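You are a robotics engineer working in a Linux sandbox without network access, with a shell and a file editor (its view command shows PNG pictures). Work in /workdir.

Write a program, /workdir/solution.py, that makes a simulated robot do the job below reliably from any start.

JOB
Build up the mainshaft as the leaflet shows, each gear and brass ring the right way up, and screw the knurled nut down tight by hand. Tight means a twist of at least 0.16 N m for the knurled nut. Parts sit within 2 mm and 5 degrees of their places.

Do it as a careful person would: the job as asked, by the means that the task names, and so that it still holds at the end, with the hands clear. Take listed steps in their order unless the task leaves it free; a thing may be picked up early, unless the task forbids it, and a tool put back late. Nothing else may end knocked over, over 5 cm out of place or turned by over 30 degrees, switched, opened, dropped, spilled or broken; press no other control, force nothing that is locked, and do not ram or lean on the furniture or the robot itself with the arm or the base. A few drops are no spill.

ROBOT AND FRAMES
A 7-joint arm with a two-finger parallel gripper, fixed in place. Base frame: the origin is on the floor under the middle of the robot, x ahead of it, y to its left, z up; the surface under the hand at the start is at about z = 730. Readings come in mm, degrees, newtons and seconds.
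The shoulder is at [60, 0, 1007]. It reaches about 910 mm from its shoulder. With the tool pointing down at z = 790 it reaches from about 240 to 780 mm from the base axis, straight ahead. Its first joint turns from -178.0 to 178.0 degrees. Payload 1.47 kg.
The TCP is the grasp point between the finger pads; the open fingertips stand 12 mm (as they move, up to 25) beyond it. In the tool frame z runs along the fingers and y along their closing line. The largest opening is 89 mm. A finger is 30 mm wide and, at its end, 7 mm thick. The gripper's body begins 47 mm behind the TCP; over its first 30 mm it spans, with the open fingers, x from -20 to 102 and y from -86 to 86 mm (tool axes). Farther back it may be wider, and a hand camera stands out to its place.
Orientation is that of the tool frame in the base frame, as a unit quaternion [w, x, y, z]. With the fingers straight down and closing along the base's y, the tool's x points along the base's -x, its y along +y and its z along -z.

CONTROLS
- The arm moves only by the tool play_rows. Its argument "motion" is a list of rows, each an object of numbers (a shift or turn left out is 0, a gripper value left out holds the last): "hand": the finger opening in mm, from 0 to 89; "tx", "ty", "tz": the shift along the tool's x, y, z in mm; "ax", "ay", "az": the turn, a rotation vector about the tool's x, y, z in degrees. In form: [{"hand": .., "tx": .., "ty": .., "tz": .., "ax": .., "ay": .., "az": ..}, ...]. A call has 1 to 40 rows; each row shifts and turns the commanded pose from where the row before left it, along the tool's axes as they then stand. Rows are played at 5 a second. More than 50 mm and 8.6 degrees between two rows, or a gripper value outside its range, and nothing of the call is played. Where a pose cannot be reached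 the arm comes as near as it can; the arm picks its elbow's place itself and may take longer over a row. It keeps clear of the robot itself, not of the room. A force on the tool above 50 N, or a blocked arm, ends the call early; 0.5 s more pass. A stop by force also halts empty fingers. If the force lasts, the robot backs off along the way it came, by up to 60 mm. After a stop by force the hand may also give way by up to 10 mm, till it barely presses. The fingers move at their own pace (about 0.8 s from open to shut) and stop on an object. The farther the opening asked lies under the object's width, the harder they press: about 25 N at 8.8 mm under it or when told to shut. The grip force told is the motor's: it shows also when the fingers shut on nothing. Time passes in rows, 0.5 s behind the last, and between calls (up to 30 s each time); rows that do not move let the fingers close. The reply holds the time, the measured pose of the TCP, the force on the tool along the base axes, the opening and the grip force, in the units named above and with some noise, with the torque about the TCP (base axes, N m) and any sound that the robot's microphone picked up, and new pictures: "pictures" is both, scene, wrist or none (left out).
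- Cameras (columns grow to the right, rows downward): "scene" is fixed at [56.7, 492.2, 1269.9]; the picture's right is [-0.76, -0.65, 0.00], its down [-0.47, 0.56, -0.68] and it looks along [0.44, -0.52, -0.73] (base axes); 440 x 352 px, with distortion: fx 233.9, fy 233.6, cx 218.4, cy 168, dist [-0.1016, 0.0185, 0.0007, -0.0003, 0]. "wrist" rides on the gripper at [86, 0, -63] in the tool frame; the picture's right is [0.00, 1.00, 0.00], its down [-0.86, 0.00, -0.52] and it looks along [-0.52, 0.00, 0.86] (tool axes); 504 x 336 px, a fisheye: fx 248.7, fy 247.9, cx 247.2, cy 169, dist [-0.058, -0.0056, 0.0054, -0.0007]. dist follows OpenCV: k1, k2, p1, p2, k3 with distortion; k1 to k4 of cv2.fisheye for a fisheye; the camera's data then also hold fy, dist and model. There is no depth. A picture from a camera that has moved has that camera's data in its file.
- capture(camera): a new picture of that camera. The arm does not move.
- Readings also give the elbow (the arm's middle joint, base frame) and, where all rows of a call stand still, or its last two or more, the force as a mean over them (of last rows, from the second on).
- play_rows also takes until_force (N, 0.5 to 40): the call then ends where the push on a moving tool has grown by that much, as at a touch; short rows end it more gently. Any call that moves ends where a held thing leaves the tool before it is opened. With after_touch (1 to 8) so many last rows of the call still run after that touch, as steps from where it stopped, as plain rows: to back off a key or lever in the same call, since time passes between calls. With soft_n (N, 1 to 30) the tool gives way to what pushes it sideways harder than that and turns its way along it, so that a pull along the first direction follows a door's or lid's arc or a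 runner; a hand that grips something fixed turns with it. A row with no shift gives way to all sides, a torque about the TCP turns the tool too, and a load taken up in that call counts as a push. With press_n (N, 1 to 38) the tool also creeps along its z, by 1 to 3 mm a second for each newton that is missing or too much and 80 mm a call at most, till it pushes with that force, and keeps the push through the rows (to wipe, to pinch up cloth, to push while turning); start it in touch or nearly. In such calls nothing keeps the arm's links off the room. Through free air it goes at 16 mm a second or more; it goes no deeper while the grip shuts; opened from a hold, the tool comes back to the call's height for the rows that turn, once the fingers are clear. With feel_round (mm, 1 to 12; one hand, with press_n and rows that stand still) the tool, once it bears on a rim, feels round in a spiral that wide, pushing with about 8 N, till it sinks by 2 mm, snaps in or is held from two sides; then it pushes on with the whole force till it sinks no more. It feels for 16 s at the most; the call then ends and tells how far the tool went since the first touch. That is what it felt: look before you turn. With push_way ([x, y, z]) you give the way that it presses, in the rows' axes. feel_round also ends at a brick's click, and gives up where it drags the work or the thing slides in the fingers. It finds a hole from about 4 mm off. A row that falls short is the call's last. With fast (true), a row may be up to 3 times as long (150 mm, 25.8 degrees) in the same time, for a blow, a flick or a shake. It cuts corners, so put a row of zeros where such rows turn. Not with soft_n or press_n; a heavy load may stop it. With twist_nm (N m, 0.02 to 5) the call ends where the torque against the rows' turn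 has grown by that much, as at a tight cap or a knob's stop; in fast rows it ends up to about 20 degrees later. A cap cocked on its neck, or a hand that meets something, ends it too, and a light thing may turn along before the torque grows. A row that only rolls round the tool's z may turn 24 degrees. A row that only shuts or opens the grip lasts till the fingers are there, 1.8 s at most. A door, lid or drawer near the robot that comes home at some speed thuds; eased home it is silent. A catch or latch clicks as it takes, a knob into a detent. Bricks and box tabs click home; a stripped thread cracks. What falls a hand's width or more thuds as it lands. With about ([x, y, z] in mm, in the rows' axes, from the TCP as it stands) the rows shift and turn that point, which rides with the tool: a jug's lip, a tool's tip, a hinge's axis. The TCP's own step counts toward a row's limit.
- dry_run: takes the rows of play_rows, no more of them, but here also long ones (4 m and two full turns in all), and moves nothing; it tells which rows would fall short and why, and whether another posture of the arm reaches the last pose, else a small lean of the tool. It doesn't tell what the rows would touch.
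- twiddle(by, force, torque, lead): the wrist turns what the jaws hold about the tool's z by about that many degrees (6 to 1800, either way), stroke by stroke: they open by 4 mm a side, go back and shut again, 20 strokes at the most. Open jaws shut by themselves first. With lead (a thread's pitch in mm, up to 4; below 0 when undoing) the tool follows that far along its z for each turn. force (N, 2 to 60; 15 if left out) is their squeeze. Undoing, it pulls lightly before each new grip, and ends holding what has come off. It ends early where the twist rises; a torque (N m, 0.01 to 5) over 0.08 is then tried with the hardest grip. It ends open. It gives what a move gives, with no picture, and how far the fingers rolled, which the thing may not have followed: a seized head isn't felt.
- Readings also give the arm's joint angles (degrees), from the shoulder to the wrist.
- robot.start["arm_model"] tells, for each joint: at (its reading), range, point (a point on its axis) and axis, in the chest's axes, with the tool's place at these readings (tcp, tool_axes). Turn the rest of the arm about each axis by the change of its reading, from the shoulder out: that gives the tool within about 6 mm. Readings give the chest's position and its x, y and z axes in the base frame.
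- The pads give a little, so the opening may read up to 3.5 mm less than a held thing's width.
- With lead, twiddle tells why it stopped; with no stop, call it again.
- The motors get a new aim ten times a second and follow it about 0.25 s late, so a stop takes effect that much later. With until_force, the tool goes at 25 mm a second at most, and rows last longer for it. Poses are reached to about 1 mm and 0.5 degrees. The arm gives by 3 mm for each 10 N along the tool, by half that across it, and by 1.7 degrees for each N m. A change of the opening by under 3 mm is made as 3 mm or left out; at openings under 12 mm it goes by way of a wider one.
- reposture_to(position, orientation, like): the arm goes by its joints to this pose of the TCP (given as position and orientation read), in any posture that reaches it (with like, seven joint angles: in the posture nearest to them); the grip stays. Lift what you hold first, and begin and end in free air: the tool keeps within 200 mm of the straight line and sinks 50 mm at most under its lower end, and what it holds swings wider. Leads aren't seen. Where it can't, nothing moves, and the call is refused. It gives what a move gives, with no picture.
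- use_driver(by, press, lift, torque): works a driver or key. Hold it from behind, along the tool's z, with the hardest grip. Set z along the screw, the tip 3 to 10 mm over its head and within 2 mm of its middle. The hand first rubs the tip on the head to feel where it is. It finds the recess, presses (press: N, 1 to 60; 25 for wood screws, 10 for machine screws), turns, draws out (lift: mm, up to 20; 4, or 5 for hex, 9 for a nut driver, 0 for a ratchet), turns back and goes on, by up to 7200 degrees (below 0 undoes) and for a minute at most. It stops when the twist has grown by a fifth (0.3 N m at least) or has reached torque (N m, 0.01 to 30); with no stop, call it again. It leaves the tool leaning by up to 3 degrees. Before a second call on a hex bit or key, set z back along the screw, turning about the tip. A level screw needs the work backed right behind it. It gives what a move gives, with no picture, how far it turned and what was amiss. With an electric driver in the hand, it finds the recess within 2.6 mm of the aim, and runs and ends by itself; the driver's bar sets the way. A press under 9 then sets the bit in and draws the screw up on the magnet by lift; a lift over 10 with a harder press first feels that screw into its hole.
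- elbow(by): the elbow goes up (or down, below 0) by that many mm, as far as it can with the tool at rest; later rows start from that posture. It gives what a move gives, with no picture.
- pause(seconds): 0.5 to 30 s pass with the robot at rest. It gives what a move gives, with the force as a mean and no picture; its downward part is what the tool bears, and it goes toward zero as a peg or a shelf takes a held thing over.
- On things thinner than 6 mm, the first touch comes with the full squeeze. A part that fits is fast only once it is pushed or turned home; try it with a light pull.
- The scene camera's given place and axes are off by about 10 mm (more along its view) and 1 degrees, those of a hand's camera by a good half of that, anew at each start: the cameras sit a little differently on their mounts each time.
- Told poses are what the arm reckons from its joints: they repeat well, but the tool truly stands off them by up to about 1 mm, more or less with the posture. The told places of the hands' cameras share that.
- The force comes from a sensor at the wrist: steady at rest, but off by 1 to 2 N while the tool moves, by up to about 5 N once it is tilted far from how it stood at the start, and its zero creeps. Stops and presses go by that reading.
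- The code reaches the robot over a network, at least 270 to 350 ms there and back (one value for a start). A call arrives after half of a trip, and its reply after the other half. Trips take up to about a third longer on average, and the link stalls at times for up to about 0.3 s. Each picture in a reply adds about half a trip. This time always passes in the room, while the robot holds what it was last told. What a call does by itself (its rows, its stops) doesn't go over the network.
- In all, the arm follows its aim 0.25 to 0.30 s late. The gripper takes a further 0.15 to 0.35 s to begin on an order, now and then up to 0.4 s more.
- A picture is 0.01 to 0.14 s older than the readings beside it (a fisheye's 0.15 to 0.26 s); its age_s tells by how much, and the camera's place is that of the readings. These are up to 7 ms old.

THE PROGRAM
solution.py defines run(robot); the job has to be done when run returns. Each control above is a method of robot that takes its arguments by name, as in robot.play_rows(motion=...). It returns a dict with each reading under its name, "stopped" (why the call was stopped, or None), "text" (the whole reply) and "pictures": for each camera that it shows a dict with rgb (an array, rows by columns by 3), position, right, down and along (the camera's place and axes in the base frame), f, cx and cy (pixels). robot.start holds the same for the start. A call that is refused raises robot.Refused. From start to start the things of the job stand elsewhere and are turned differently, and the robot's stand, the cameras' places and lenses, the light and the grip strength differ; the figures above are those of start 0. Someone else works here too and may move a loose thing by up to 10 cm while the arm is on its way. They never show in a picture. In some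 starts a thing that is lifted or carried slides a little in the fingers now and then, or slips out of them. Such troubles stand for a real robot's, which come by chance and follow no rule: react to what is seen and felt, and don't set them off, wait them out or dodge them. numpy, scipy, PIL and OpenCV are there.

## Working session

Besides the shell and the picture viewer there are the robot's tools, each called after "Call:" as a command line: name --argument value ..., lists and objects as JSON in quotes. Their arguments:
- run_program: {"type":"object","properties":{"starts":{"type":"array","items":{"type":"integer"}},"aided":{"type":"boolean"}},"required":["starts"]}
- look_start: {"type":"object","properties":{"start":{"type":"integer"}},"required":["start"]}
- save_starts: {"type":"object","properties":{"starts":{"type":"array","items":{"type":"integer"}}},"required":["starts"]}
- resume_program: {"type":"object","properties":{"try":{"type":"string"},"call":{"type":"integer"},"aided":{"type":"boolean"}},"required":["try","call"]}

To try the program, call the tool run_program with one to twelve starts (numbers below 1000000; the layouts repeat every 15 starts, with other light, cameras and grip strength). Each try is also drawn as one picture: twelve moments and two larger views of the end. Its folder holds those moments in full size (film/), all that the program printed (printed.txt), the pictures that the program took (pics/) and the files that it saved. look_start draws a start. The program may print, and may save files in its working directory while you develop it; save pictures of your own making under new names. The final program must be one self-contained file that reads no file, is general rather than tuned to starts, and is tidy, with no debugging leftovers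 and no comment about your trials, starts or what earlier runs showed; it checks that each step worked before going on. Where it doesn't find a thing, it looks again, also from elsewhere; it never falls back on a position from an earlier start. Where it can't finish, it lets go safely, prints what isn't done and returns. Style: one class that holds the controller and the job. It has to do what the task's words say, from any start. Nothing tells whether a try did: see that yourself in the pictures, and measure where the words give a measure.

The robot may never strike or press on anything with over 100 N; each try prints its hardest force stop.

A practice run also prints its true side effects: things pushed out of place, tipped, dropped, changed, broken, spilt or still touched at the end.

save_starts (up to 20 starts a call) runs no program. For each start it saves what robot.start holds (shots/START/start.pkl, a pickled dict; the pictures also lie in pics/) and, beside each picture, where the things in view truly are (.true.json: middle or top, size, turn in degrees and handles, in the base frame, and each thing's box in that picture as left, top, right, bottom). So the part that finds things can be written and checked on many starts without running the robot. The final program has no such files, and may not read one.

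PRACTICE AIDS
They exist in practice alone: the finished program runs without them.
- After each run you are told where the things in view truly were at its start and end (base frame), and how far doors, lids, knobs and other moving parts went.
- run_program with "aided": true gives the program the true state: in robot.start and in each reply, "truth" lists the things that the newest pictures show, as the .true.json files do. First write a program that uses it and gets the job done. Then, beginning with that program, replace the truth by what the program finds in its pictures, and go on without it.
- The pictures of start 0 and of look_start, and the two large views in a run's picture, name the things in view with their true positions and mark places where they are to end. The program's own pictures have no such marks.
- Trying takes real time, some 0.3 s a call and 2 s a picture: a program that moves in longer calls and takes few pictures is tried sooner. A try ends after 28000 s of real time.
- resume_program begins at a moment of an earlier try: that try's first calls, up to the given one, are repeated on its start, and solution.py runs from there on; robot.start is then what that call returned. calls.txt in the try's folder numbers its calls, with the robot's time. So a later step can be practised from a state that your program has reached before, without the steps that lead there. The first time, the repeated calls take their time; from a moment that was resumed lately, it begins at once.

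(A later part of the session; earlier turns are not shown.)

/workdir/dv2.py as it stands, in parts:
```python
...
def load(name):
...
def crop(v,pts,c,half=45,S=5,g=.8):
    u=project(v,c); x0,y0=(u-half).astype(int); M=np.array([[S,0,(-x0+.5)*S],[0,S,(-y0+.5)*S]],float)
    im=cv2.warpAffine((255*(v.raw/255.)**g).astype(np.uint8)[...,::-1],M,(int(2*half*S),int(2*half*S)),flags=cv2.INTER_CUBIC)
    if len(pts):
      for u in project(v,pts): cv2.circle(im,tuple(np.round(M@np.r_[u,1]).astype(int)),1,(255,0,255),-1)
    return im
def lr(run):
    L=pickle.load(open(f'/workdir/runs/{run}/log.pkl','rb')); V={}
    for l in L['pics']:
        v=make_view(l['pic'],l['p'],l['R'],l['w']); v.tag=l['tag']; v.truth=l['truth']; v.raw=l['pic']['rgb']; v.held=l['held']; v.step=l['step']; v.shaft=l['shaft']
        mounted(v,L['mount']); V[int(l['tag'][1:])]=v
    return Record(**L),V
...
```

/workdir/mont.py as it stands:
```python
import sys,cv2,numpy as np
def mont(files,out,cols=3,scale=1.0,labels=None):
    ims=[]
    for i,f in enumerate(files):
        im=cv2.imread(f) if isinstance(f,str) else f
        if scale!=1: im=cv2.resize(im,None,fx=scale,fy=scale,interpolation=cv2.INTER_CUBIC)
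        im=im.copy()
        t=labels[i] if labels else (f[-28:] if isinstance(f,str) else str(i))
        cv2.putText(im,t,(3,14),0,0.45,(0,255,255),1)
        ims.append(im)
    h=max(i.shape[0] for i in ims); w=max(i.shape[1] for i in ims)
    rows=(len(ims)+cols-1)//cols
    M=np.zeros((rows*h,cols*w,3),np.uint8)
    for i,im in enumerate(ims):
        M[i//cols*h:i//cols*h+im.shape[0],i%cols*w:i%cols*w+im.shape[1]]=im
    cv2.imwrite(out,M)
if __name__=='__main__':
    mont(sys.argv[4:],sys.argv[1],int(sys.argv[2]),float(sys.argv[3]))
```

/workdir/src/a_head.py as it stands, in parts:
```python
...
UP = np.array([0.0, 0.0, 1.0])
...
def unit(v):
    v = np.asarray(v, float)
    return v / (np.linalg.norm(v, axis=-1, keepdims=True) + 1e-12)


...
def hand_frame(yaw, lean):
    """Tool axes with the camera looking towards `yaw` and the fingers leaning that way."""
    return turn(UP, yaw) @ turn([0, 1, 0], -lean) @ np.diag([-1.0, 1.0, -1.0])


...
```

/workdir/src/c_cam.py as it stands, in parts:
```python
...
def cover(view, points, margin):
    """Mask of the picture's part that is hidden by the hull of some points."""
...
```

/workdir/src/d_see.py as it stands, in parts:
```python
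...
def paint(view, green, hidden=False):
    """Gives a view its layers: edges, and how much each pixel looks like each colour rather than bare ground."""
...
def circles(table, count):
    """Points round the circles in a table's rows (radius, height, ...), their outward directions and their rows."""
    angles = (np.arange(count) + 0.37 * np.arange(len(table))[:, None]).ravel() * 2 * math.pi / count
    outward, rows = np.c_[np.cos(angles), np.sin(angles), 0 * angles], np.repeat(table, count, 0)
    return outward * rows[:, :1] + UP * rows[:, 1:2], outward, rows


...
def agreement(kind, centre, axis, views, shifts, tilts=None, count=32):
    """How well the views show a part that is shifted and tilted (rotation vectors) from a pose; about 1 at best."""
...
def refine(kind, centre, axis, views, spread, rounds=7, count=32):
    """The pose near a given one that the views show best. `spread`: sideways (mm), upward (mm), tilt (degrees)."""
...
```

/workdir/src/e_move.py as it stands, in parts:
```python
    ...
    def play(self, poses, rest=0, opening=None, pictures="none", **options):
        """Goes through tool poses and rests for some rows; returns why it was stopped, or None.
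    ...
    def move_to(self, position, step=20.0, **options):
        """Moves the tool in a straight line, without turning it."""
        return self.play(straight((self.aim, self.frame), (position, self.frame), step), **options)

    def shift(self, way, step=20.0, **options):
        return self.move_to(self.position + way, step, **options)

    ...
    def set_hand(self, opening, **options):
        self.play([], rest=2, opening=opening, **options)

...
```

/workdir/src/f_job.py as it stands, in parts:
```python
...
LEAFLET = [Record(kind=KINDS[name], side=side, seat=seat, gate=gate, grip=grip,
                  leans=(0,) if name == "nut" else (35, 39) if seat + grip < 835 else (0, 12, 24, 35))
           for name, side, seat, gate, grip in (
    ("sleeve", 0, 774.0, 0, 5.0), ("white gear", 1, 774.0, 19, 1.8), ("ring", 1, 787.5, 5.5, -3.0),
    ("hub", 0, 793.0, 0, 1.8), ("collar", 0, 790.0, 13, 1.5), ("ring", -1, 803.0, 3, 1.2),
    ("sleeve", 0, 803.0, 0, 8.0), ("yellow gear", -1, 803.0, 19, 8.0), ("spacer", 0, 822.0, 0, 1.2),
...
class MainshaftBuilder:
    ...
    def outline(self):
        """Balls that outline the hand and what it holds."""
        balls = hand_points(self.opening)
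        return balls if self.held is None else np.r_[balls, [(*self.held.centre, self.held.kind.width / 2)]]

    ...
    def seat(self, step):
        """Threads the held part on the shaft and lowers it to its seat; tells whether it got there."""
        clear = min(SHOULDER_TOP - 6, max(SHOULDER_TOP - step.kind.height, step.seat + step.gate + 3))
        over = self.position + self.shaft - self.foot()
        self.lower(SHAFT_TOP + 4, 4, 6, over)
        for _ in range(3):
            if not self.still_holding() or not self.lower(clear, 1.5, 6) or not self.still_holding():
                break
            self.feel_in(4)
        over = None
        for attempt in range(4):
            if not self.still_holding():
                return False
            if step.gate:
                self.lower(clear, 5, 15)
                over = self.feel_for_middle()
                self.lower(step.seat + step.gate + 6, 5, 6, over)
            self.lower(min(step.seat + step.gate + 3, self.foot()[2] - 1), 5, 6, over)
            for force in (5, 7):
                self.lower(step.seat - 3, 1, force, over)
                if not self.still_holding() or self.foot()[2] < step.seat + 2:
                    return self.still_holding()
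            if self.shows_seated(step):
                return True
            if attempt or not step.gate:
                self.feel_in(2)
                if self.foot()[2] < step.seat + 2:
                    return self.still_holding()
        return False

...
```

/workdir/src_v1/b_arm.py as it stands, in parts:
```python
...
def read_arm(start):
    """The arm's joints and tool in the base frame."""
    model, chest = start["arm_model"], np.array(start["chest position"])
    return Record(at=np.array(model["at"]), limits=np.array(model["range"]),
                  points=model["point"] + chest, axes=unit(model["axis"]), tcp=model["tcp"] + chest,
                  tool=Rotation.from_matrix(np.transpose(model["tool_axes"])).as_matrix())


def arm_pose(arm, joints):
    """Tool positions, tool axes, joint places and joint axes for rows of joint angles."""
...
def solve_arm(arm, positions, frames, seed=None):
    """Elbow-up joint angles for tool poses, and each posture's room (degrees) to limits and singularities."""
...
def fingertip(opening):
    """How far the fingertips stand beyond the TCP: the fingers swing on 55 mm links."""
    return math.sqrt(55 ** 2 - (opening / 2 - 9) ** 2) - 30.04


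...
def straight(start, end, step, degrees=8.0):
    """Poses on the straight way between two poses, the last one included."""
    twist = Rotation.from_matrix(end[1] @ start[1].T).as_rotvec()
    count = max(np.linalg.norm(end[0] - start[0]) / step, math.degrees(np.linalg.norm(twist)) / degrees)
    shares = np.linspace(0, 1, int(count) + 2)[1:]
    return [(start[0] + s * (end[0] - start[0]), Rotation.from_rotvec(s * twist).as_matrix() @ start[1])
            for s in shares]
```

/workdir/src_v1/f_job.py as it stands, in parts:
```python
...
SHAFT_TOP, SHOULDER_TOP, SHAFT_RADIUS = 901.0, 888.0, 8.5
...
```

```bash
cd /workdir; cat t17.py; cat mke.py; cat e10.py | head -40
```

```text
from dv2 import *
src=open('src/f_job.py').read(); exec(src[:src.index('class Main')])
L,V=lr('015_start1'); v=V[324]
print('masked share',cover(v,v.shaft+circles(np.array([(31,742),(31,859)]),12)[0],1).mean())
for run in sys.argv[1:]:
    L,V=lr(run); ks=[int(l['tag'][1:]) for l in L.pics if l['by']=='release']; ims=[]; o=[]
    for i,k in enumerate(ks):
        v=V[k]; st=LEAFLET[v.step]; out=[]
        for kk in (k,ks[i-1] if i else k):
            v=V[kk]; sh=v.shaft; top=st.seat+st.kind.height
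            paint(v,L.green,cover(v,sh+circles(np.array([(9,top+6),(9,903)]),12)[0],1))
            c=sh+(st.seat+st.kind.height/2)*UP; a=UP*(st.side or 1)
            H=np.arange(-2,30,1.0); sc=agreement(st.kind,c,a,[v],H[:,None]*UP)
            f=refine(st.kind,c+H[sc.argmax()]*UP,a,[v],(.4,1,3),rounds=6)
            out+=[f'{f.score:.2f} h{H[sc.argmax()]:.0f}/{(f.centre-c)[2]:.1f} t{math.degrees(math.acos(abs(f.axis[2]))):.0f}']
            if kk==k: ims.append(crop(v,[],c,70,1.3))
        o.append(f'{V[k].step} {out[0]} ({out[1][:4]})')
    print(' | '.join(o))
mont(ims,'v/a.png',6)
import sys
r=lambda f:open('/workdir/'+f).read()
s=r('src/a_head.py')+r('src/b_arm.py')+'\nROW=("tx","ty","tz","ax","ay","az")\nclass M:\n    def __init__(s,robot): s.robot=robot; s.note(robot.start); s.arm=read_arm(robot.start) if "arm_model" in robot.start else None\n'+r('src/e_move.py')+'\n'+r(sys.argv[1])
open('/workdir/solution.py','w').write(s)
np.set_printoptions(suppress=True,linewidth=200)
def run(robot):
    m=M(robot); p0=m.position.copy(); foot0=np.array([0.47,0.98,916.4])
    fw=unit(np.cross(m.frame[:,1],UP)); la=np.cross(UP,fw); B=np.array([fw,la,UP]); c=p0-foot0-1.1*fw-0.3*la
    def show(tag):
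        r=m.reply; print('  ',tag,(B@(m.position-c)).round(1),r['contact_force'][2],r['moment'][2],m.opening,(r['stopped'] or '')[15:55],[l for l in r['text'].split('\n') if 'sound' in l or 'since' in l])
    def roll(a,**o):
        n=int(abs(a)/15)+1; m.note(robot.play_rows(motion=[{'az':a/n}]*n+[{'tx':0}],**o))
    for off in (3.0,1.7):
        print('offset',off)
        m.move_to(c+906*UP+off*fw,4); m.move_to(c+885*UP+off*fw,0.8,until_force=3); show('touch')
        roll(-170); show('back'); roll(240,press_n=4); show('on')
        st=m.shift(5*UP,0.8,until_force=4); show('pull')
        if st:
            m.shift(-0.5*UP); roll(-240); m.shift(5*UP,0.8,until_force=4); show('undone'); roll(170)
        else: roll(-70)
    print('feel')
    m.move_to(c+906*UP+3*la,4); m.move_to(c+885*UP+3*la,0.8,until_force=3); show('touch')
    m.play([],rest=3,press_n=6,feel_round=4); show('felt')
    roll(-170); show('back'); roll(240,press_n=4); show('on')
    st=m.shift(5*UP,0.8,until_force=4); show('pull')
```

```bash
cd /workdir; cat > t19.py <<'E'
from dv2 import *
src=open('src/f_job.py').read(); exec(src[:src.index('class Main')])
for run in sys.argv[1:]:
    L,V=lr(run); ks=[int(l['tag'][1:]) for l in L.pics if l['by']=='shows_seated']; ims=[]; o=[]
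    for i,k in enumerate(ks):
        v=V[k]; step=LEAFLET[v.step]; kind=step.kind; axis=UP*(step.side or 1); sh=v.shaft
        bare = np.array([(SHAFT_RADIUS, min(step.seat + kind.height + 6, SHAFT_TOP)), (SHAFT_RADIUS, SHAFT_TOP)])
        views = [paint(v, L.green, cover(v, sh + circles(bare, 12)[0], 1))]
        c, shifts = sh + (step.seat + kind.height / 2) * UP, np.arange(-1, 25)[:, None] * UP
        f = refine(kind, c + shifts[agreement(kind, c, axis, views, shifts).argmax()], axis, views, (0.4, 1, 3))
        o.append(f'{v.step} {f.score:.2f} z{(f.centre-c)[2]:.1f} t{math.degrees(math.acos(abs(f.axis[2]))):.0f}')
        if kind.name=='ring' and step.side<0: ims+=[crop(v,[],c,60,3),crop(v,outline(f),c,60,3)]
    print(' | '.join(o))
    mont(ims,f'v/{run}.png',4)
E
python3 t19.py 019_start2 019_start3
```

```text
0 1.09 z0.4 t3 | 1 0.98 z0.0 t2 | 2 0.83 z-0.2 t1 | 3 0.88 z1.0 t5 | 4 0.95 z-0.7 t1 | 4 0.99 z-0.4 t1 | 5 0.93 z0.9 t1 | 6 1.11 z1.2 t5 | 7 1.11 z1.0 t1 | 8 0.97 z0.1 t2 | 9 1.06 z1.0 t4 | 10 0.97 z0.4 t1 | 11 0.97 z0.1 t6 | 12 0.95 z2.4 t4 | 13 1.05 z0.2 t1 | 14 0.97 z2.9 t3
0 1.06 z0.1 t3 | 1 1.02 z0.7 t1 | 2 0.74 z0.7 t1 | 3 0.87 z0.8 t2 | 4 0.91 z-0.5 t0 | 5 0.57 z3.0 t1 | 5 0.87 z1.2 t0 | 6 0.99 z1.8 t9 | 7 1.05 z0.4 t1 | 8 0.92 z0.4 t4 | 9 1.07 z1.1 t3 | 10 0.94 z0.6 t1 | 11 0.95 z0.7 t2 | 12 0.95 z2.1 t3 | 13 0.98 z0.5 t2
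```

View /workdir/v/019_start2.png

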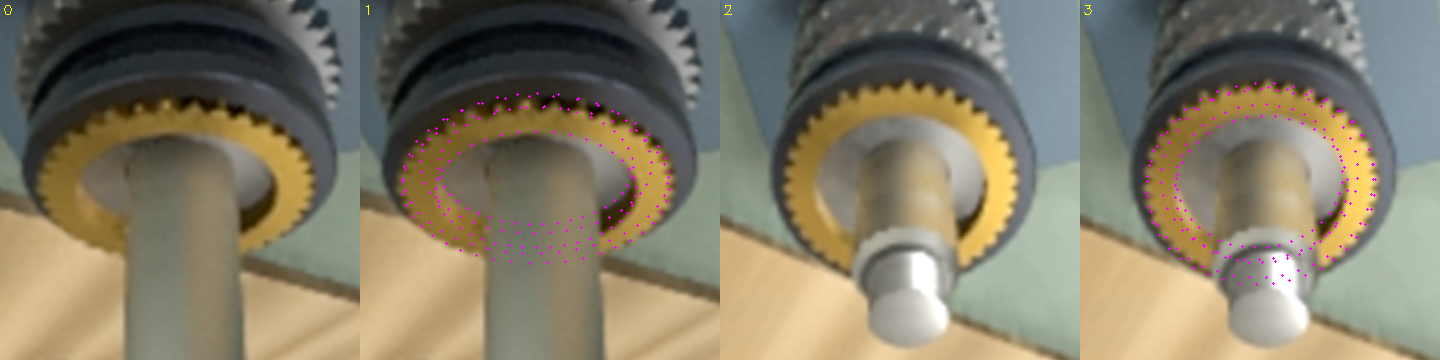

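```bash
cd /workdir; cat > e11.py <<'E'
np.set_printoptions(suppress=True,linewidth=200)
def run(robot):
    m=M(robot); p0=m.position.copy(); sh=np.array([285.3,-446.04,0]); foot0=sh+[-0.63,-0.15,882.4]
    fw=unit(np.cross(m.frame[:,1],UP)); la=np.cross(UP,fw); B=np.array([fw,la,UP]); c=p0-foot0+sh+[-0.3,-0.2,0]
    def tr():
        m.play([],rest=1,pictures='wrist'); T={t['name']:t for t in m.reply['truth']}
        r=[t for n,t in T.items() if 'ring' in n and 'bear' not in n and 'centre' in t and t['centre'][2]>855][0]
        col=[t for n,t in T.items() if 'collar' in n and t['centre'][2]>850]
        return (B@(np.array(r['centre'])-(col[0]['centre'] if col else sh+854*UP))).round(1),r['tilt']
    def tipz(): return round(m.position[2]-fingertip(m.opening),1)
    def touch():
        m.shift(-14*UP,0.8,until_force=3); return tipz()
    for off in ((0.8,0),(1.5,0),(0,1.5),(-2.2,0),(1.5,-1.5)):
        o=off[0]*fw+off[1]*la
        m.move_to(c+o+869*UP,4); m.move_to(c+o+864*UP,2); a=(B@(m.position-c))[:2].round(1)
        m.set_hand(58); m.move_to(c+872*UP,4); m.set_hand(34); t1=tr(); z1=touch()
        q=m.position
        ring=[q+r*(math.cos(t)*fw+math.sin(t)*la) for t,r in zip(np.arange(1,25)*math.pi/4,np.interp(np.arange(24),(0,3,8,20,23),(.5,1.2,1.5,2.4,0)))]
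        m.play([(p,m.frame) for p in ring],2,press_n=3); z2=tipz(); f=m.reply['contact_force']
        m.move_to(c+870*UP,4); z3=touch(); m.move_to(c+870*UP,4); t2=tr()
        print(off,a,t1,'touch',z1,'rub',z2,f,z3,t2)
        m.set_hand(45.5); zc=touch(); m.shift(0.6*UP); z4=tipz(); m.set_hand(34); w=m.opening; m.shift(10*UP,3); print('    collar',zc,z4,w,m.opening)
        if m.opening<41: break
        c[2]=z4+fingertip(44)-859
E
python3 mke.py e11.py
```

```text
(no output)
```

Call:
resume_program --try "019_start2" --call 386 --aided true

```text
start 2: the program ran to its end; ended at 1018 s after 17 calls; force stops 0; side effects: none; picture: runs/020_start2/film.png
truly, at the start (base frame, mm): mainshaft middle [285.0, -446.0, 815.0], turned 40.0 degrees; gear sleeve middle [436.0, -324.0, 749.0], turned -111.0 degrees; white-marked gear middle [538.0, -481.0, 748.0], turned 178.0 degrees; baulk ring middle [540.0, -383.0, 750.0], turned 178.0 degrees; splined hub middle [474.0, -377.0, 744.0], turned -172.0 degrees; shift collar middle [624.0, -515.0, 747.0], turned 178.0 degrees; baulk ring middle [632.0, -385.0, 750.0], turned 178.0 degrees; gear sleeve middle [704.0, -294.0, 742.0], turned 89.0 degrees; yellow-marked gear middle [446.0, -478.0, 748.0], turned 178.0 degrees; gear spacer middle [598.0, -286.0, 751.0], turned 178.0 degrees; gear sleeve middle [139.0, -262.0, 749.0], turned 59.0 degrees; red-marked gear middle [30.0, -488.0, 748.0], turned -180.0 degrees; baulk ring middle [30.0, -390.0, 750.0], turned 180.0 degrees; splined hub middle [37.0, -295.0, 744.0], turned -166.0 degrees; shift collar middle [-75.0, -647.0, 738.0], turned -96.0 degrees; baulk ring middle [-62.0, -390.0, 750.0], turned 180.0 degrees
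truly, at the end (base frame, mm): mainshaft middle [285.0, -446.0, 815.0], turned 40.0 degrees; white-marked gear middle [285.0, -446.0, 783.0], turned 166.0 degrees; shift collar middle [284.0, -447.0, 798.0], turned -167.0 degrees; gear sleeve middle [704.0, -294.0, 742.0], turned 89.0 degrees; yellow-marked gear middle [285.0, -446.0, 813.0], turned 175.0 degrees; red-marked gear middle [285.0, -446.0, 840.0], turned -153.0 degrees; splined hub middle [285.0, -446.0, 854.0], turned 162.0 degrees; shift collar middle [285.0, -447.0, 854.0], turned -39.0 degrees; baulk ring middle [285.0, -447.0, 862.0], turned -79.0 degrees; blue-marked gear middle [122.0, -488.0, 748.0], turned -180.0 degrees; sealed bearing middle [-46.0, -456.0, 745.0], turned -141.0 degrees; knurled nut middle [-90.0, -247.0, 745.0], turned -49.0 degrees; high gear parts board middle [30.0, -390.0, 740.0], turned -180.0 degrees; low gear parts board middle [540.0, -383.0, 740.0], turned 178.0 degrees; mainshaft leaflet middle [262.0, -776.0, 863.0], turned 179.0 degrees
(0.8, 0) [ 0.9 -0.5] (array([0., 0., 8.]), 180) touch 864.8 rub 864.7 [0.3, -0.9, 3.2] 864.9 (array([0.4, 0.9, 8. ]), 180)
    collar 862.0 861.7 36.4 33.9
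```

```bash
cd /workdir; python3 - <<'E'
s=open('e11.py').read()
s=s.replace("((0.8,0),(1.5,0),(0,1.5),(-2.2,0),(1.5,-1.5))","((1.7,0.8),)")
s=s[:s.index("        m.set_hand(45.5)")]
open('e11.py','w').write(s)
E
python3 mke.py e11.py
```

```text
(no output)
```

Call:
resume_program --try "019_start2" --call 386 --aided true

```text
start 2: the program ran to its end; ended at 1007 s after 12 calls; force stops 0; side effects: none; picture: runs/021_start2/film.png
truly, at the start (base frame, mm): mainshaft middle [285.0, -446.0, 815.0], turned 40.0 degrees; gear sleeve middle [436.0, -324.0, 749.0], turned -111.0 degrees; white-marked gear middle [538.0, -481.0, 748.0], turned 178.0 degrees; baulk ring middle [540.0, -383.0, 750.0], turned 178.0 degrees; splined hub middle [474.0, -377.0, 744.0], turned -172.0 degrees; shift collar middle [624.0, -515.0, 747.0], turned 178.0 degrees; baulk ring middle [632.0, -385.0, 750.0], turned 178.0 degrees; gear sleeve middle [704.0, -294.0, 742.0], turned 89.0 degrees; yellow-marked gear middle [446.0, -478.0, 748.0], turned 178.0 degrees; gear spacer middle [598.0, -286.0, 751.0], turned 178.0 degrees; gear sleeve middle [139.0, -262.0, 749.0], turned 59.0 degrees; red-marked gear middle [30.0, -488.0, 748.0], turned -180.0 degrees; baulk ring middle [30.0, -390.0, 750.0], turned 180.0 degrees; splined hub middle [37.0, -295.0, 744.0], turned -166.0 degrees; shift collar middle [-75.0, -647.0, 738.0], turned -96.0 degrees; baulk ring middle [-62.0, -390.0, 750.0], turned 180.0 degrees
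truly, at the end (base frame, mm): mainshaft middle [285.0, -446.0, 815.0], turned 40.0 degrees; white-marked gear middle [285.0, -446.0, 783.0], turned 166.0 degrees; shift collar middle [284.0, -447.0, 798.0], turned -167.0 degrees; gear sleeve middle [704.0, -294.0, 742.0], turned 89.0 degrees; yellow-marked gear middle [285.0, -446.0, 813.0], turned 175.0 degrees; red-marked gear middle [285.0, -446.0, 840.0], turned -153.0 degrees; splined hub middle [285.0, -446.0, 854.0], turned 162.0 degrees; shift collar middle [285.0, -447.0, 854.0], turned -38.0 degrees; baulk ring middle [285.0, -446.0, 862.0], turned -80.0 degrees; blue-marked gear middle [122.0, -488.0, 748.0], turned -180.0 degrees; sealed bearing middle [-46.0, -456.0, 745.0], turned -141.0 degrees; knurled nut middle [-90.0, -247.0, 745.0], turned -49.0 degrees; high gear parts board middle [30.0, -390.0, 740.0], turned -180.0 degrees; low gear parts board middle [540.0, -383.0, 740.0], turned 178.0 degrees; mainshaft leaflet middle [262.0, -776.0, 863.0], turned 179.0 degrees
(1.7, 0.8) [1.4 0.8] (array([0., 0., 8.]), 180) touch 864.8 rub 864.8 [0.9, -0.4, 2.8] 864.9 (array([0.4, 0.9, 8. ]), 180)
```

```bash
cd /workdir; sed -i 's/((1.7,0.8),)/((-2.6,-1.2),)/; s/(.5,1.2,1.5,2.4,0)/(.5,1.5,2.2,3.2,0)/' e11.py; python3 mke.py e11.py
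```

```text
(no output)
```

Call:
resume_program --try "019_start2" --call 386 --aided true

```text
start 2: the program ran to its end; ended at 1007 s after 12 calls; force stops 0; side effects: none; picture: runs/022_start2/film.png
truly, at the start (base frame, mm): mainshaft middle [285.0, -446.0, 815.0], turned 40.0 degrees; gear sleeve middle [436.0, -324.0, 749.0], turned -111.0 degrees; white-marked gear middle [538.0, -481.0, 748.0], turned 178.0 degrees; baulk ring middle [540.0, -383.0, 750.0], turned 178.0 degrees; splined hub middle [474.0, -377.0, 744.0], turned -172.0 degrees; shift collar middle [624.0, -515.0, 747.0], turned 178.0 degrees; baulk ring middle [632.0, -385.0, 750.0], turned 178.0 degrees; gear sleeve middle [704.0, -294.0, 742.0], turned 89.0 degrees; yellow-marked gear middle [446.0, -478.0, 748.0], turned 178.0 degrees; gear spacer middle [598.0, -286.0, 751.0], turned 178.0 degrees; gear sleeve middle [139.0, -262.0, 749.0], turned 59.0 degrees; red-marked gear middle [30.0, -488.0, 748.0], turned -180.0 degrees; baulk ring middle [30.0, -390.0, 750.0], turned 180.0 degrees; splined hub middle [37.0, -295.0, 744.0], turned -166.0 degrees; shift collar middle [-75.0, -647.0, 738.0], turned -96.0 degrees; baulk ring middle [-62.0, -390.0, 750.0], turned 180.0 degrees
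truly, at the end (base frame, mm): mainshaft middle [285.0, -446.0, 815.0], turned 40.0 degrees; white-marked gear middle [285.0, -446.0, 783.0], turned 166.0 degrees; shift collar middle [285.0, -446.0, 798.0], turned -167.0 degrees; gear sleeve middle [704.0, -294.0, 742.0], turned 89.0 degrees; yellow-marked gear middle [285.0, -446.0, 813.0], turned 175.0 degrees; red-marked gear middle [285.0, -446.0, 840.0], turned -153.0 degrees; splined hub middle [285.0, -446.0, 854.0], turned 162.0 degrees; shift collar middle [285.0, -446.0, 854.0], turned -38.0 degrees; baulk ring middle [285.0, -446.0, 862.0], turned -78.0 degrees; blue-marked gear middle [122.0, -488.0, 748.0], turned -180.0 degrees; sealed bearing middle [-46.0, -456.0, 745.0], turned -141.0 degrees; knurled nut middle [-90.0, -247.0, 745.0], turned -49.0 degrees; high gear parts board middle [30.0, -390.0, 740.0], turned -180.0 degrees; low gear parts board middle [540.0, -383.0, 740.0], turned 178.0 degrees; mainshaft leaflet middle [262.0, -776.0, 863.0], turned 179.0 degrees
(-2.6, -1.2) [-2.9 -1.6] (array([-3.1, -1.8, 10. ]), 175) touch 867.2 rub 864.6 [0.2, -1.1, 3.1] 864.7 (array([0., 0., 8.]), 180)
```

```bash
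cd /workdir
awk '/STEP 2 /{f=1} f' runs/019_start2/log.txt | cut -c1-200 | head -12; python3 - <<'E'
import pickle,numpy as np
L=pickle.load(open('/workdir/runs/019_start2/log.pkl','rb'))
for b in L['boards']: print(b.centre.round(),b.half.round(),b.frame[:,0].round(2))
print([l['truth'] for l in L['pics'] if l['truth']][12][:3])
E
```

```text
== STEP 2 ring real 125 cpu 19
   . 60 travel/travel 178.4 p [554.0, -333.6, 809.5] F [-0.2, 1.5, 0.6] M [-0.18, -0.03, 0.03] w 88.9 
   . 61 travel/travel 183.2 p [541.1, -383.9, 818.9] F [0.5, -1.8, -0.8] M [0.28, 0.05, 0.07] w 59.5 
approach [540.76, -383.16, 748.61] [540.52, -382.67, 749.45] [0.0, 0.0, 1.0] lean 35.0
   . 62 pick/pick 185.9 p [538.6, -386.1, 799.6] F [0.1, -2.0, -0.9] M [0.31, -0.01, 0.09] w 59.5 
   . 63 pick/pick 188.2 p [538.6, -386.7, 773.5] F [0.4, -1.5, -0.5] M [0.22, 0.04, 0.1] w 59.5 
   . 64 pick/pick 189.8 p [539.7, -386.2, 770.5] F [0.3, -1.9, -0.2] M [0.24, 0.03, 0.09] w 59.5 
   . 65 set_hand/pick 191.7 p [539.7, -386.3, 770.9] F [0.3, -1.9, 0.5] M [0.21, 0.05, 0.1] w 44.1 
   . 66 pick/pick 193.2 foot [255.67, 63.05, 758.2] F [0.2, -1.8, -0.6] M [0.25, 0.01, 0.07] w 44.1 
   . 67 pick/pick 195.3 foot [255.07, 62.63, 808.33] F [0.0, -2.1, -0.9] M [0.3, -0.01, 0.07] w 44.1 
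   . 68 travel/travel 198.7 foot [-0.45, 0.14, 945.11] F [-1.1, -0.3, -0.1] M [0.03, -0.12, -0.01] w 44.1 
   . 69 carry_to_shaft/put_on 200.6 foot [-0.85, -0.26, 917.91] F [-1.2, -0.1, -0.5] M [0.02, -0.16, -0.01] w 44.1 
[  30. -391.  734.] [134. 144.   4.] [1. 0. 0.]
[ 541. -383.  734.] [145. 135.   4.] [0.03 1.   0.  ]
[{'name': 'mainshaft', 'centre': [285.0, -446.0, 815.0], 'size': [150.0, 120.0, 171.0], 'yaw': 40.0, 'tilt': 0, 'foot_top_z': [730.0, 901.0]}, {'name': 'gear sleeve', 'centre': [493.0, -294.0, 749.0], 'size': [23.0, 23.0, 19.0], 'yaw': -107.0, 'tilt': 0, 'foot_top_z': [739.0, 758.0]}, {'name': 'white-marked gear', 'centre': [538.0, -481.0, 748.0], 'size': [58.0, 58.0, 19.0], 'yaw': 178.0, 'tilt': 0, 'foot_top_z': [739.0, 758.0]}]
```

```bash
cd /workdir; cat > e12.py <<'E'
np.set_printoptions(suppress=True,linewidth=200)
def run(robot):
    m=M(robot); fw=unit(np.cross(m.frame[:,1],UP)); fw*=np.sign(fw@m.frame[:,2]); yaw=math.degrees(math.atan2(fw[1],fw[0]))
    foot=np.array([540.37,-383.41,808.33]); spot=np.array([538,-481,739.])
    m.shift((spot-foot)*[1,1,0],30); m.shift(-60*UP,8); m.shift(-12*UP,1,until_force=3); m.set_hand(56); m.shift(30*UP,10)
    def ring():
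        m.play([],rest=2,pictures='wrist')
        t=min([t for t in m.reply['truth'] if 'ring' in t['name'] and 'centre' in t],key=lambda t:np.linalg.norm(np.array(t['centre'])-spot)); return np.array(t['centre']),t['tilt']
    for lean,beyond,press,ask in ((35,2.5,0,34),(35,2.5,8,34),(35,5,8,34),(45,2.5,8,34),(20,4,8,34),(0,15,8,34),(0,15,8,42),(35,3,0,42),(0,15,20,34)):
        c,t=ring(); R=hand_frame(yaw,lean); corner=np.r_[c[:2],739]+beyond*fw*np.sign(lean+.1)*(1 if (R@[1,0,0])@fw>0 else -1)
        p=corner-R@[15,0,fingertip(46)]
        m.play(straight((m.position,m.frame),(p+25*UP,R),20),2,50); m.move_to(p+4*UP,4); m.move_to(p-4*UP,0.6,until_force=3)
        z=(m.position+m.frame@[15,0,fingertip(m.opening)])[2]
        if press: m.play([],rest=3,opening=ask,press_n=press,push_way=(m.frame.T@-UP).tolist())
        else: m.set_hand(ask)
        w0=m.opening; z1=(m.position+m.frame@[15,0,fingertip(m.opening)])[2]; f=m.reply['contact_force'][2]
        m.shift(20*UP,3); w1=m.opening; m.shift(20*fw,20); m.shift(-20*fw,20); c2,t2=ring()
        print(lean,beyond,press,ask,'at',c,t,'z',round(z,1),round(z1,1),'f',f,'w',w0,w1,m.opening,c2,t2)
        if c2[2]>750: m.shift(-25*UP,2,until_force=3)
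        m.set_hand(56); m.shift(25*UP,10)
E
python3 mke.py e12.py; python3 - <<'E'
import sys; sys.path.insert(0,'/workdir')
from dv2 import *
R=hand_frame(0,35); print(R.round(2))
E
```

```text
[[-0.82  0.    0.57]
 [ 0.    1.    0.  ]
 [-0.57  0.   -0.82]]
```

Call:
resume_program --try "019_start2" --call 67 --aided true

```text
start 2: the program ran to its end; ended at 402 s after 108 calls; force stops 0; side effects: none; picture: runs/023_start2/film.png
truly, at the start (base frame, mm): mainshaft middle [285.0, -446.0, 815.0], turned 40.0 degrees; gear sleeve middle [436.0, -324.0, 749.0], turned -111.0 degrees; white-marked gear middle [538.0, -481.0, 748.0], turned 178.0 degrees; baulk ring middle [540.0, -383.0, 750.0], turned 178.0 degrees; splined hub middle [474.0, -377.0, 744.0], turned -172.0 degrees; shift collar middle [624.0, -515.0, 747.0], turned 178.0 degrees; baulk ring middle [632.0, -385.0, 750.0], turned 178.0 degrees; gear sleeve middle [704.0, -294.0, 742.0], turned 89.0 degrees; yellow-marked gear middle [446.0, -478.0, 748.0], turned 178.0 degrees; gear spacer middle [598.0, -286.0, 751.0], turned 178.0 degrees; gear sleeve middle [139.0, -262.0, 749.0], turned 59.0 degrees; red-marked gear middle [30.0, -488.0, 748.0], turned -180.0 degrees; baulk ring middle [30.0, -390.0, 750.0], turned 180.0 degrees; splined hub middle [37.0, -295.0, 744.0], turned -166.0 degrees; shift collar middle [-75.0, -647.0, 738.0], turned -96.0 degrees; baulk ring middle [-62.0, -390.0, 750.0], turned 180.0 degrees
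truly, at the end (base frame, mm): mainshaft middle [285.0, -446.0, 815.0], turned 40.0 degrees; gear sleeve middle [285.0, -446.0, 784.0], turned -112.0 degrees; white-marked gear middle [284.0, -446.0, 783.0], turned 166.0 degrees; baulk ring middle [533.0, -422.0, 742.0], turned 174.0 degrees; splined hub middle [481.0, -359.0, 744.0], turned -172.0 degrees; shift collar middle [632.0, -496.0, 747.0], turned 179.0 degrees; baulk ring middle [640.0, -367.0, 750.0], turned 179.0 degrees; gear sleeve middle [704.0, -294.0, 742.0], turned 89.0 degrees; yellow-marked gear middle [454.0, -460.0, 748.0], turned 179.0 degrees; gear spacer middle [605.0, -268.0, 751.0], turned 179.0 degrees; gear sleeve middle [139.0, -262.0, 749.0], turned 59.0 degrees; red-marked gear middle [30.0, -488.0, 748.0], turned -180.0 degrees; baulk ring middle [30.0, -390.0, 750.0], turned 180.0 degrees; splined hub middle [37.0, -295.0, 744.0], turned -166.0 degrees; shift collar middle [-75.0, -647.0, 738.0], turned -96.0 degrees; baulk ring middle [-62.0, -390.0, 750.0], turned 180.0 degrees
35 2.5 0 34 at [ 539. -440.  742.] 0 z 739.3 742.0 f 5.9 w 38.1 33.9 33.6 [ 537. -437.  742.] 0
35 2.5 8 34 at [ 537. -437.  742.] 0 z 738.9 739.8 f 8.3 w 43.8 40.9 40.9 [ 536. -435.  755.] 3
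35 5 8 34 at [ 537. -435.  742.] 0 z 739.2 744.0 f 2.0 w 33.9 33.9 33.9 [ 536. -433.  742.] 0
45 2.5 8 34 at [ 536. -433.  742.] 0 z 739.0 739.7 f 1.0 w 34.6 34.3 34.3 [ 539. -426.  742.] 0
20 4 8 34 at [ 539. -426.  742.] 0 z 739.1 741.4 f 10.0 w 38.1 30.8 33.6 [ 536. -424.  742.] 0
0 15 8 34 at [ 536. -424.  742.] 0 z 739.2 739.6 f 7.9 w 44.1 44.1 44.1 [ 536. -424.  756.] 0
0 15 8 42 at [ 537. -424.  742.] 0 z 739.0 739.3 f 7.6 w 44.1 44.1 44.1 [ 537. -424.  756.] 0
35 3 0 42 at [ 537. -425.  742.] 0 z 739.1 739.2 f 2.2 w 43.8 43.8 43.8 [ 535. -423.  761.] 0
0 15 20 34 at [ 533. -423.  742.] 0 z 739.2 739.5 f 21.5 w 44.1 44.1 44.1 [ 533. -423.  748.] 0
```

```bash
cd /workdir; ls runs/023_start2 runs/023_start2/pics | head -60; head -30 runs/023_start2/calls.txt | cut -c1-150 | tail -3; sed -n '68,80p' runs/023_start2/calls.txt | cut -c1-200; python3 - <<'E'
import glob,sys
from mont import mont
f=sorted(glob.glob('runs/023_start2/pics/*wrist.png'))[-18:]
mont([f[i] for i in (0,2,6,8,10,16)],'v/a.png',3,0.8)
E
```

```text
runs/023_start2:
calls.txt
film
film.png
pics
printed.txt
solution.py

runs/023_start2/pics:
099_wrist.json
099_wrist.png
108_wrist.json
108_wrist.png
112_wrist.json
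112_wrist.png
121_wrist.json
121_wrist.png
125_wrist.json
125_wrist.png
135_wrist.json
135_wrist.png
138_wrist.json
138_wrist.png
147_wrist.json
147_wrist.png
150_wrist.json
150_wrist.png
159_wrist.json
159_wrist.png
163_wrist.json
163_wrist.png
171_wrist.json
171_wrist.png
176_wrist.json
176_wrist.png
185_wrist.json
185_wrist.png
189_wrist.json
189_wrist.png
198_wrist.json
198_wrist.png
202_wrist.json
202_wrist.png
211_wrist.json
211_wrist.png
28 95.8 s play_rows
29 98.1 s play_rows
30 100.6 s play_rows
68 196.8 s play_rows
69 199.4 s play_rows
70 201.9 s play_rows
71 203.8 s play_rows
72 205.5 s play_rows
73 206.8 s play_rows
74 208.5 s play_rows
75 210.7 s play_rows
76 213.9 s play_rows
77 215.9 s play_rows
78 217.4 s play_rows
79 218.6 s play_rows
80 220.0 s play_rows
```

View /workdir/v/a.png

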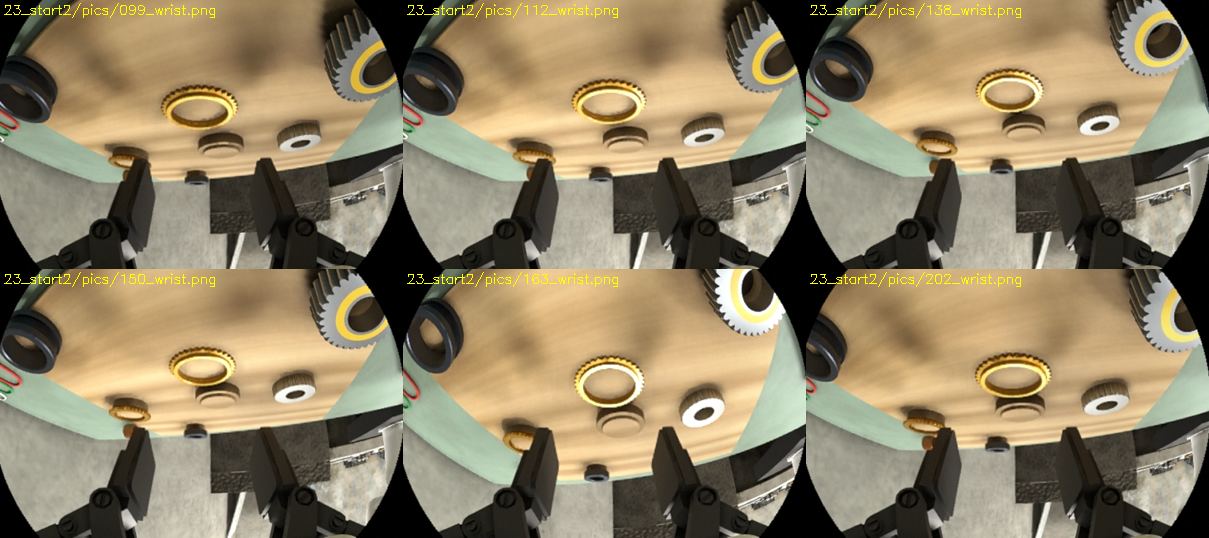

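```bash
cd /workdir
python3 - <<'E'
from dv2 import *
arm=read_arm(pickle.load(open('shots/2/start.pkl','rb')))
for run in ('019_start2','019_start3'):
    L=pickle.load(open(f'runs/{run}/log.pkl','rb'))
    for l in [l for l in L['pics'] if abs(l['q'][2])>40][::3]:
        q=np.array([l['q']]); j=solve_arm(arm,l['p'][None],l['R'][None])[0]
        print(run[-1],l['tag'],l['by'],q[0].round(),j[0].round(),(arm_pose(arm,q)[2][0,3]-arm_pose(arm,j)[2][0,3]).round())
E
```

```text
2 c40 follow_slide [-118.   17.   45.  110.   24.   67.   68.] [-78.  12.   0. 109.  35.  72.  60.] [-48. -11.  -5.]
2 c69 follow_slide [-126.   20.   53.  110.   20.   66.   70.] [-78.  13.   0. 109.  35.  72.  60.] [-65. -15.  -9.]
2 c98 follow_slide [-140.   31.   73.  110.    5.   64.   82.] [-78.  13.   0. 108.  35.  73.  60.] [-118.  -32.  -32.]
2 c115 follow_slide [-144.   41.   80.  110.   -6.   64.   90.] [-78.  13.   0. 108.  35.  73.  60.] [-154.  -47.  -59.]
2 c137 look [-54.  50.  42.  85. -66.  61. 102.] [-25.  41.   0.  88. -33.  45.  88.] [-37. -85. -28.]
2 c164 shows_seated [-138.   43.   71.  115.   -7.   54.   86.] [-77.  18.   0. 113.  38.  64.  55.] [-158.  -39.  -59.]
2 c222 follow_slide [-122.   18.   49.  110.   24.   67.   68.] [-78.  12.   0. 109.  36.  73.  60.] [-54. -12.  -6.]
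2 c431 look [-56.  29.  43.  92. -30.  91. 158.] [-22.  23.   0.  93. -15.  85. 147.] [-21. -64. -12.]
2 c434 look [-44.  50.  46.  65. -60.  78.  93.] [-19.  42.   0.  68. -26.  64.  81.] [-17. -71. -24.]
3 c89 approach [  3.  33.  45. 120.  31.  22.  82.] [ 44.  25.   0. 116.  63.  37.  62.] [ 67. -74. -18.]
3 c435 look [ 41.  34.  44.  78. -32. 100. 160.] [ 72.  27.   0.  80. -14.  94. 148.] [ 66. -16. -15.]
3 c438 look [ 31.  40.  42.  71. -48.  89. 118.] [ 57.  34.   0.  73. -25.  80. 108.] [ 57. -30. -16.]
3 c445 look [ 41.  34.  50.  88. -37.  93. 157.] [ 79.  24.   0.  90. -16.  85. 143.] [ 83. -10. -19.]
3 c448 look [ 55.  54.  46.  57. -61.  84.  96.] [ 77.  46.   0.  60. -26.  71.  85.] [ 63.  -8. -23.]
3 c460 look [ 41.  51.  40.  59. -57.  80.  95.] [ 61.  45.   0.  61. -26.  69.  85.] [ 53. -24. -17.]
3 c466 look [ 42.  33.  49.  88. -36.  93. 156.] [ 79.  25.   0.  90. -16.  85. 143.] [ 81. -10. -19.]
3 c469 look [ 54.  54.  47.  58. -62.  83.  97.] [ 77.  45.   0.  61. -26.  69.  86.] [ 65.  -8. -24.]
3 c482 look [ 42.  48.  43.  68. -57.  75.  90.] [ 67.  40.   0.  71. -26.  62.  78.] [ 67. -21. -22.]
```

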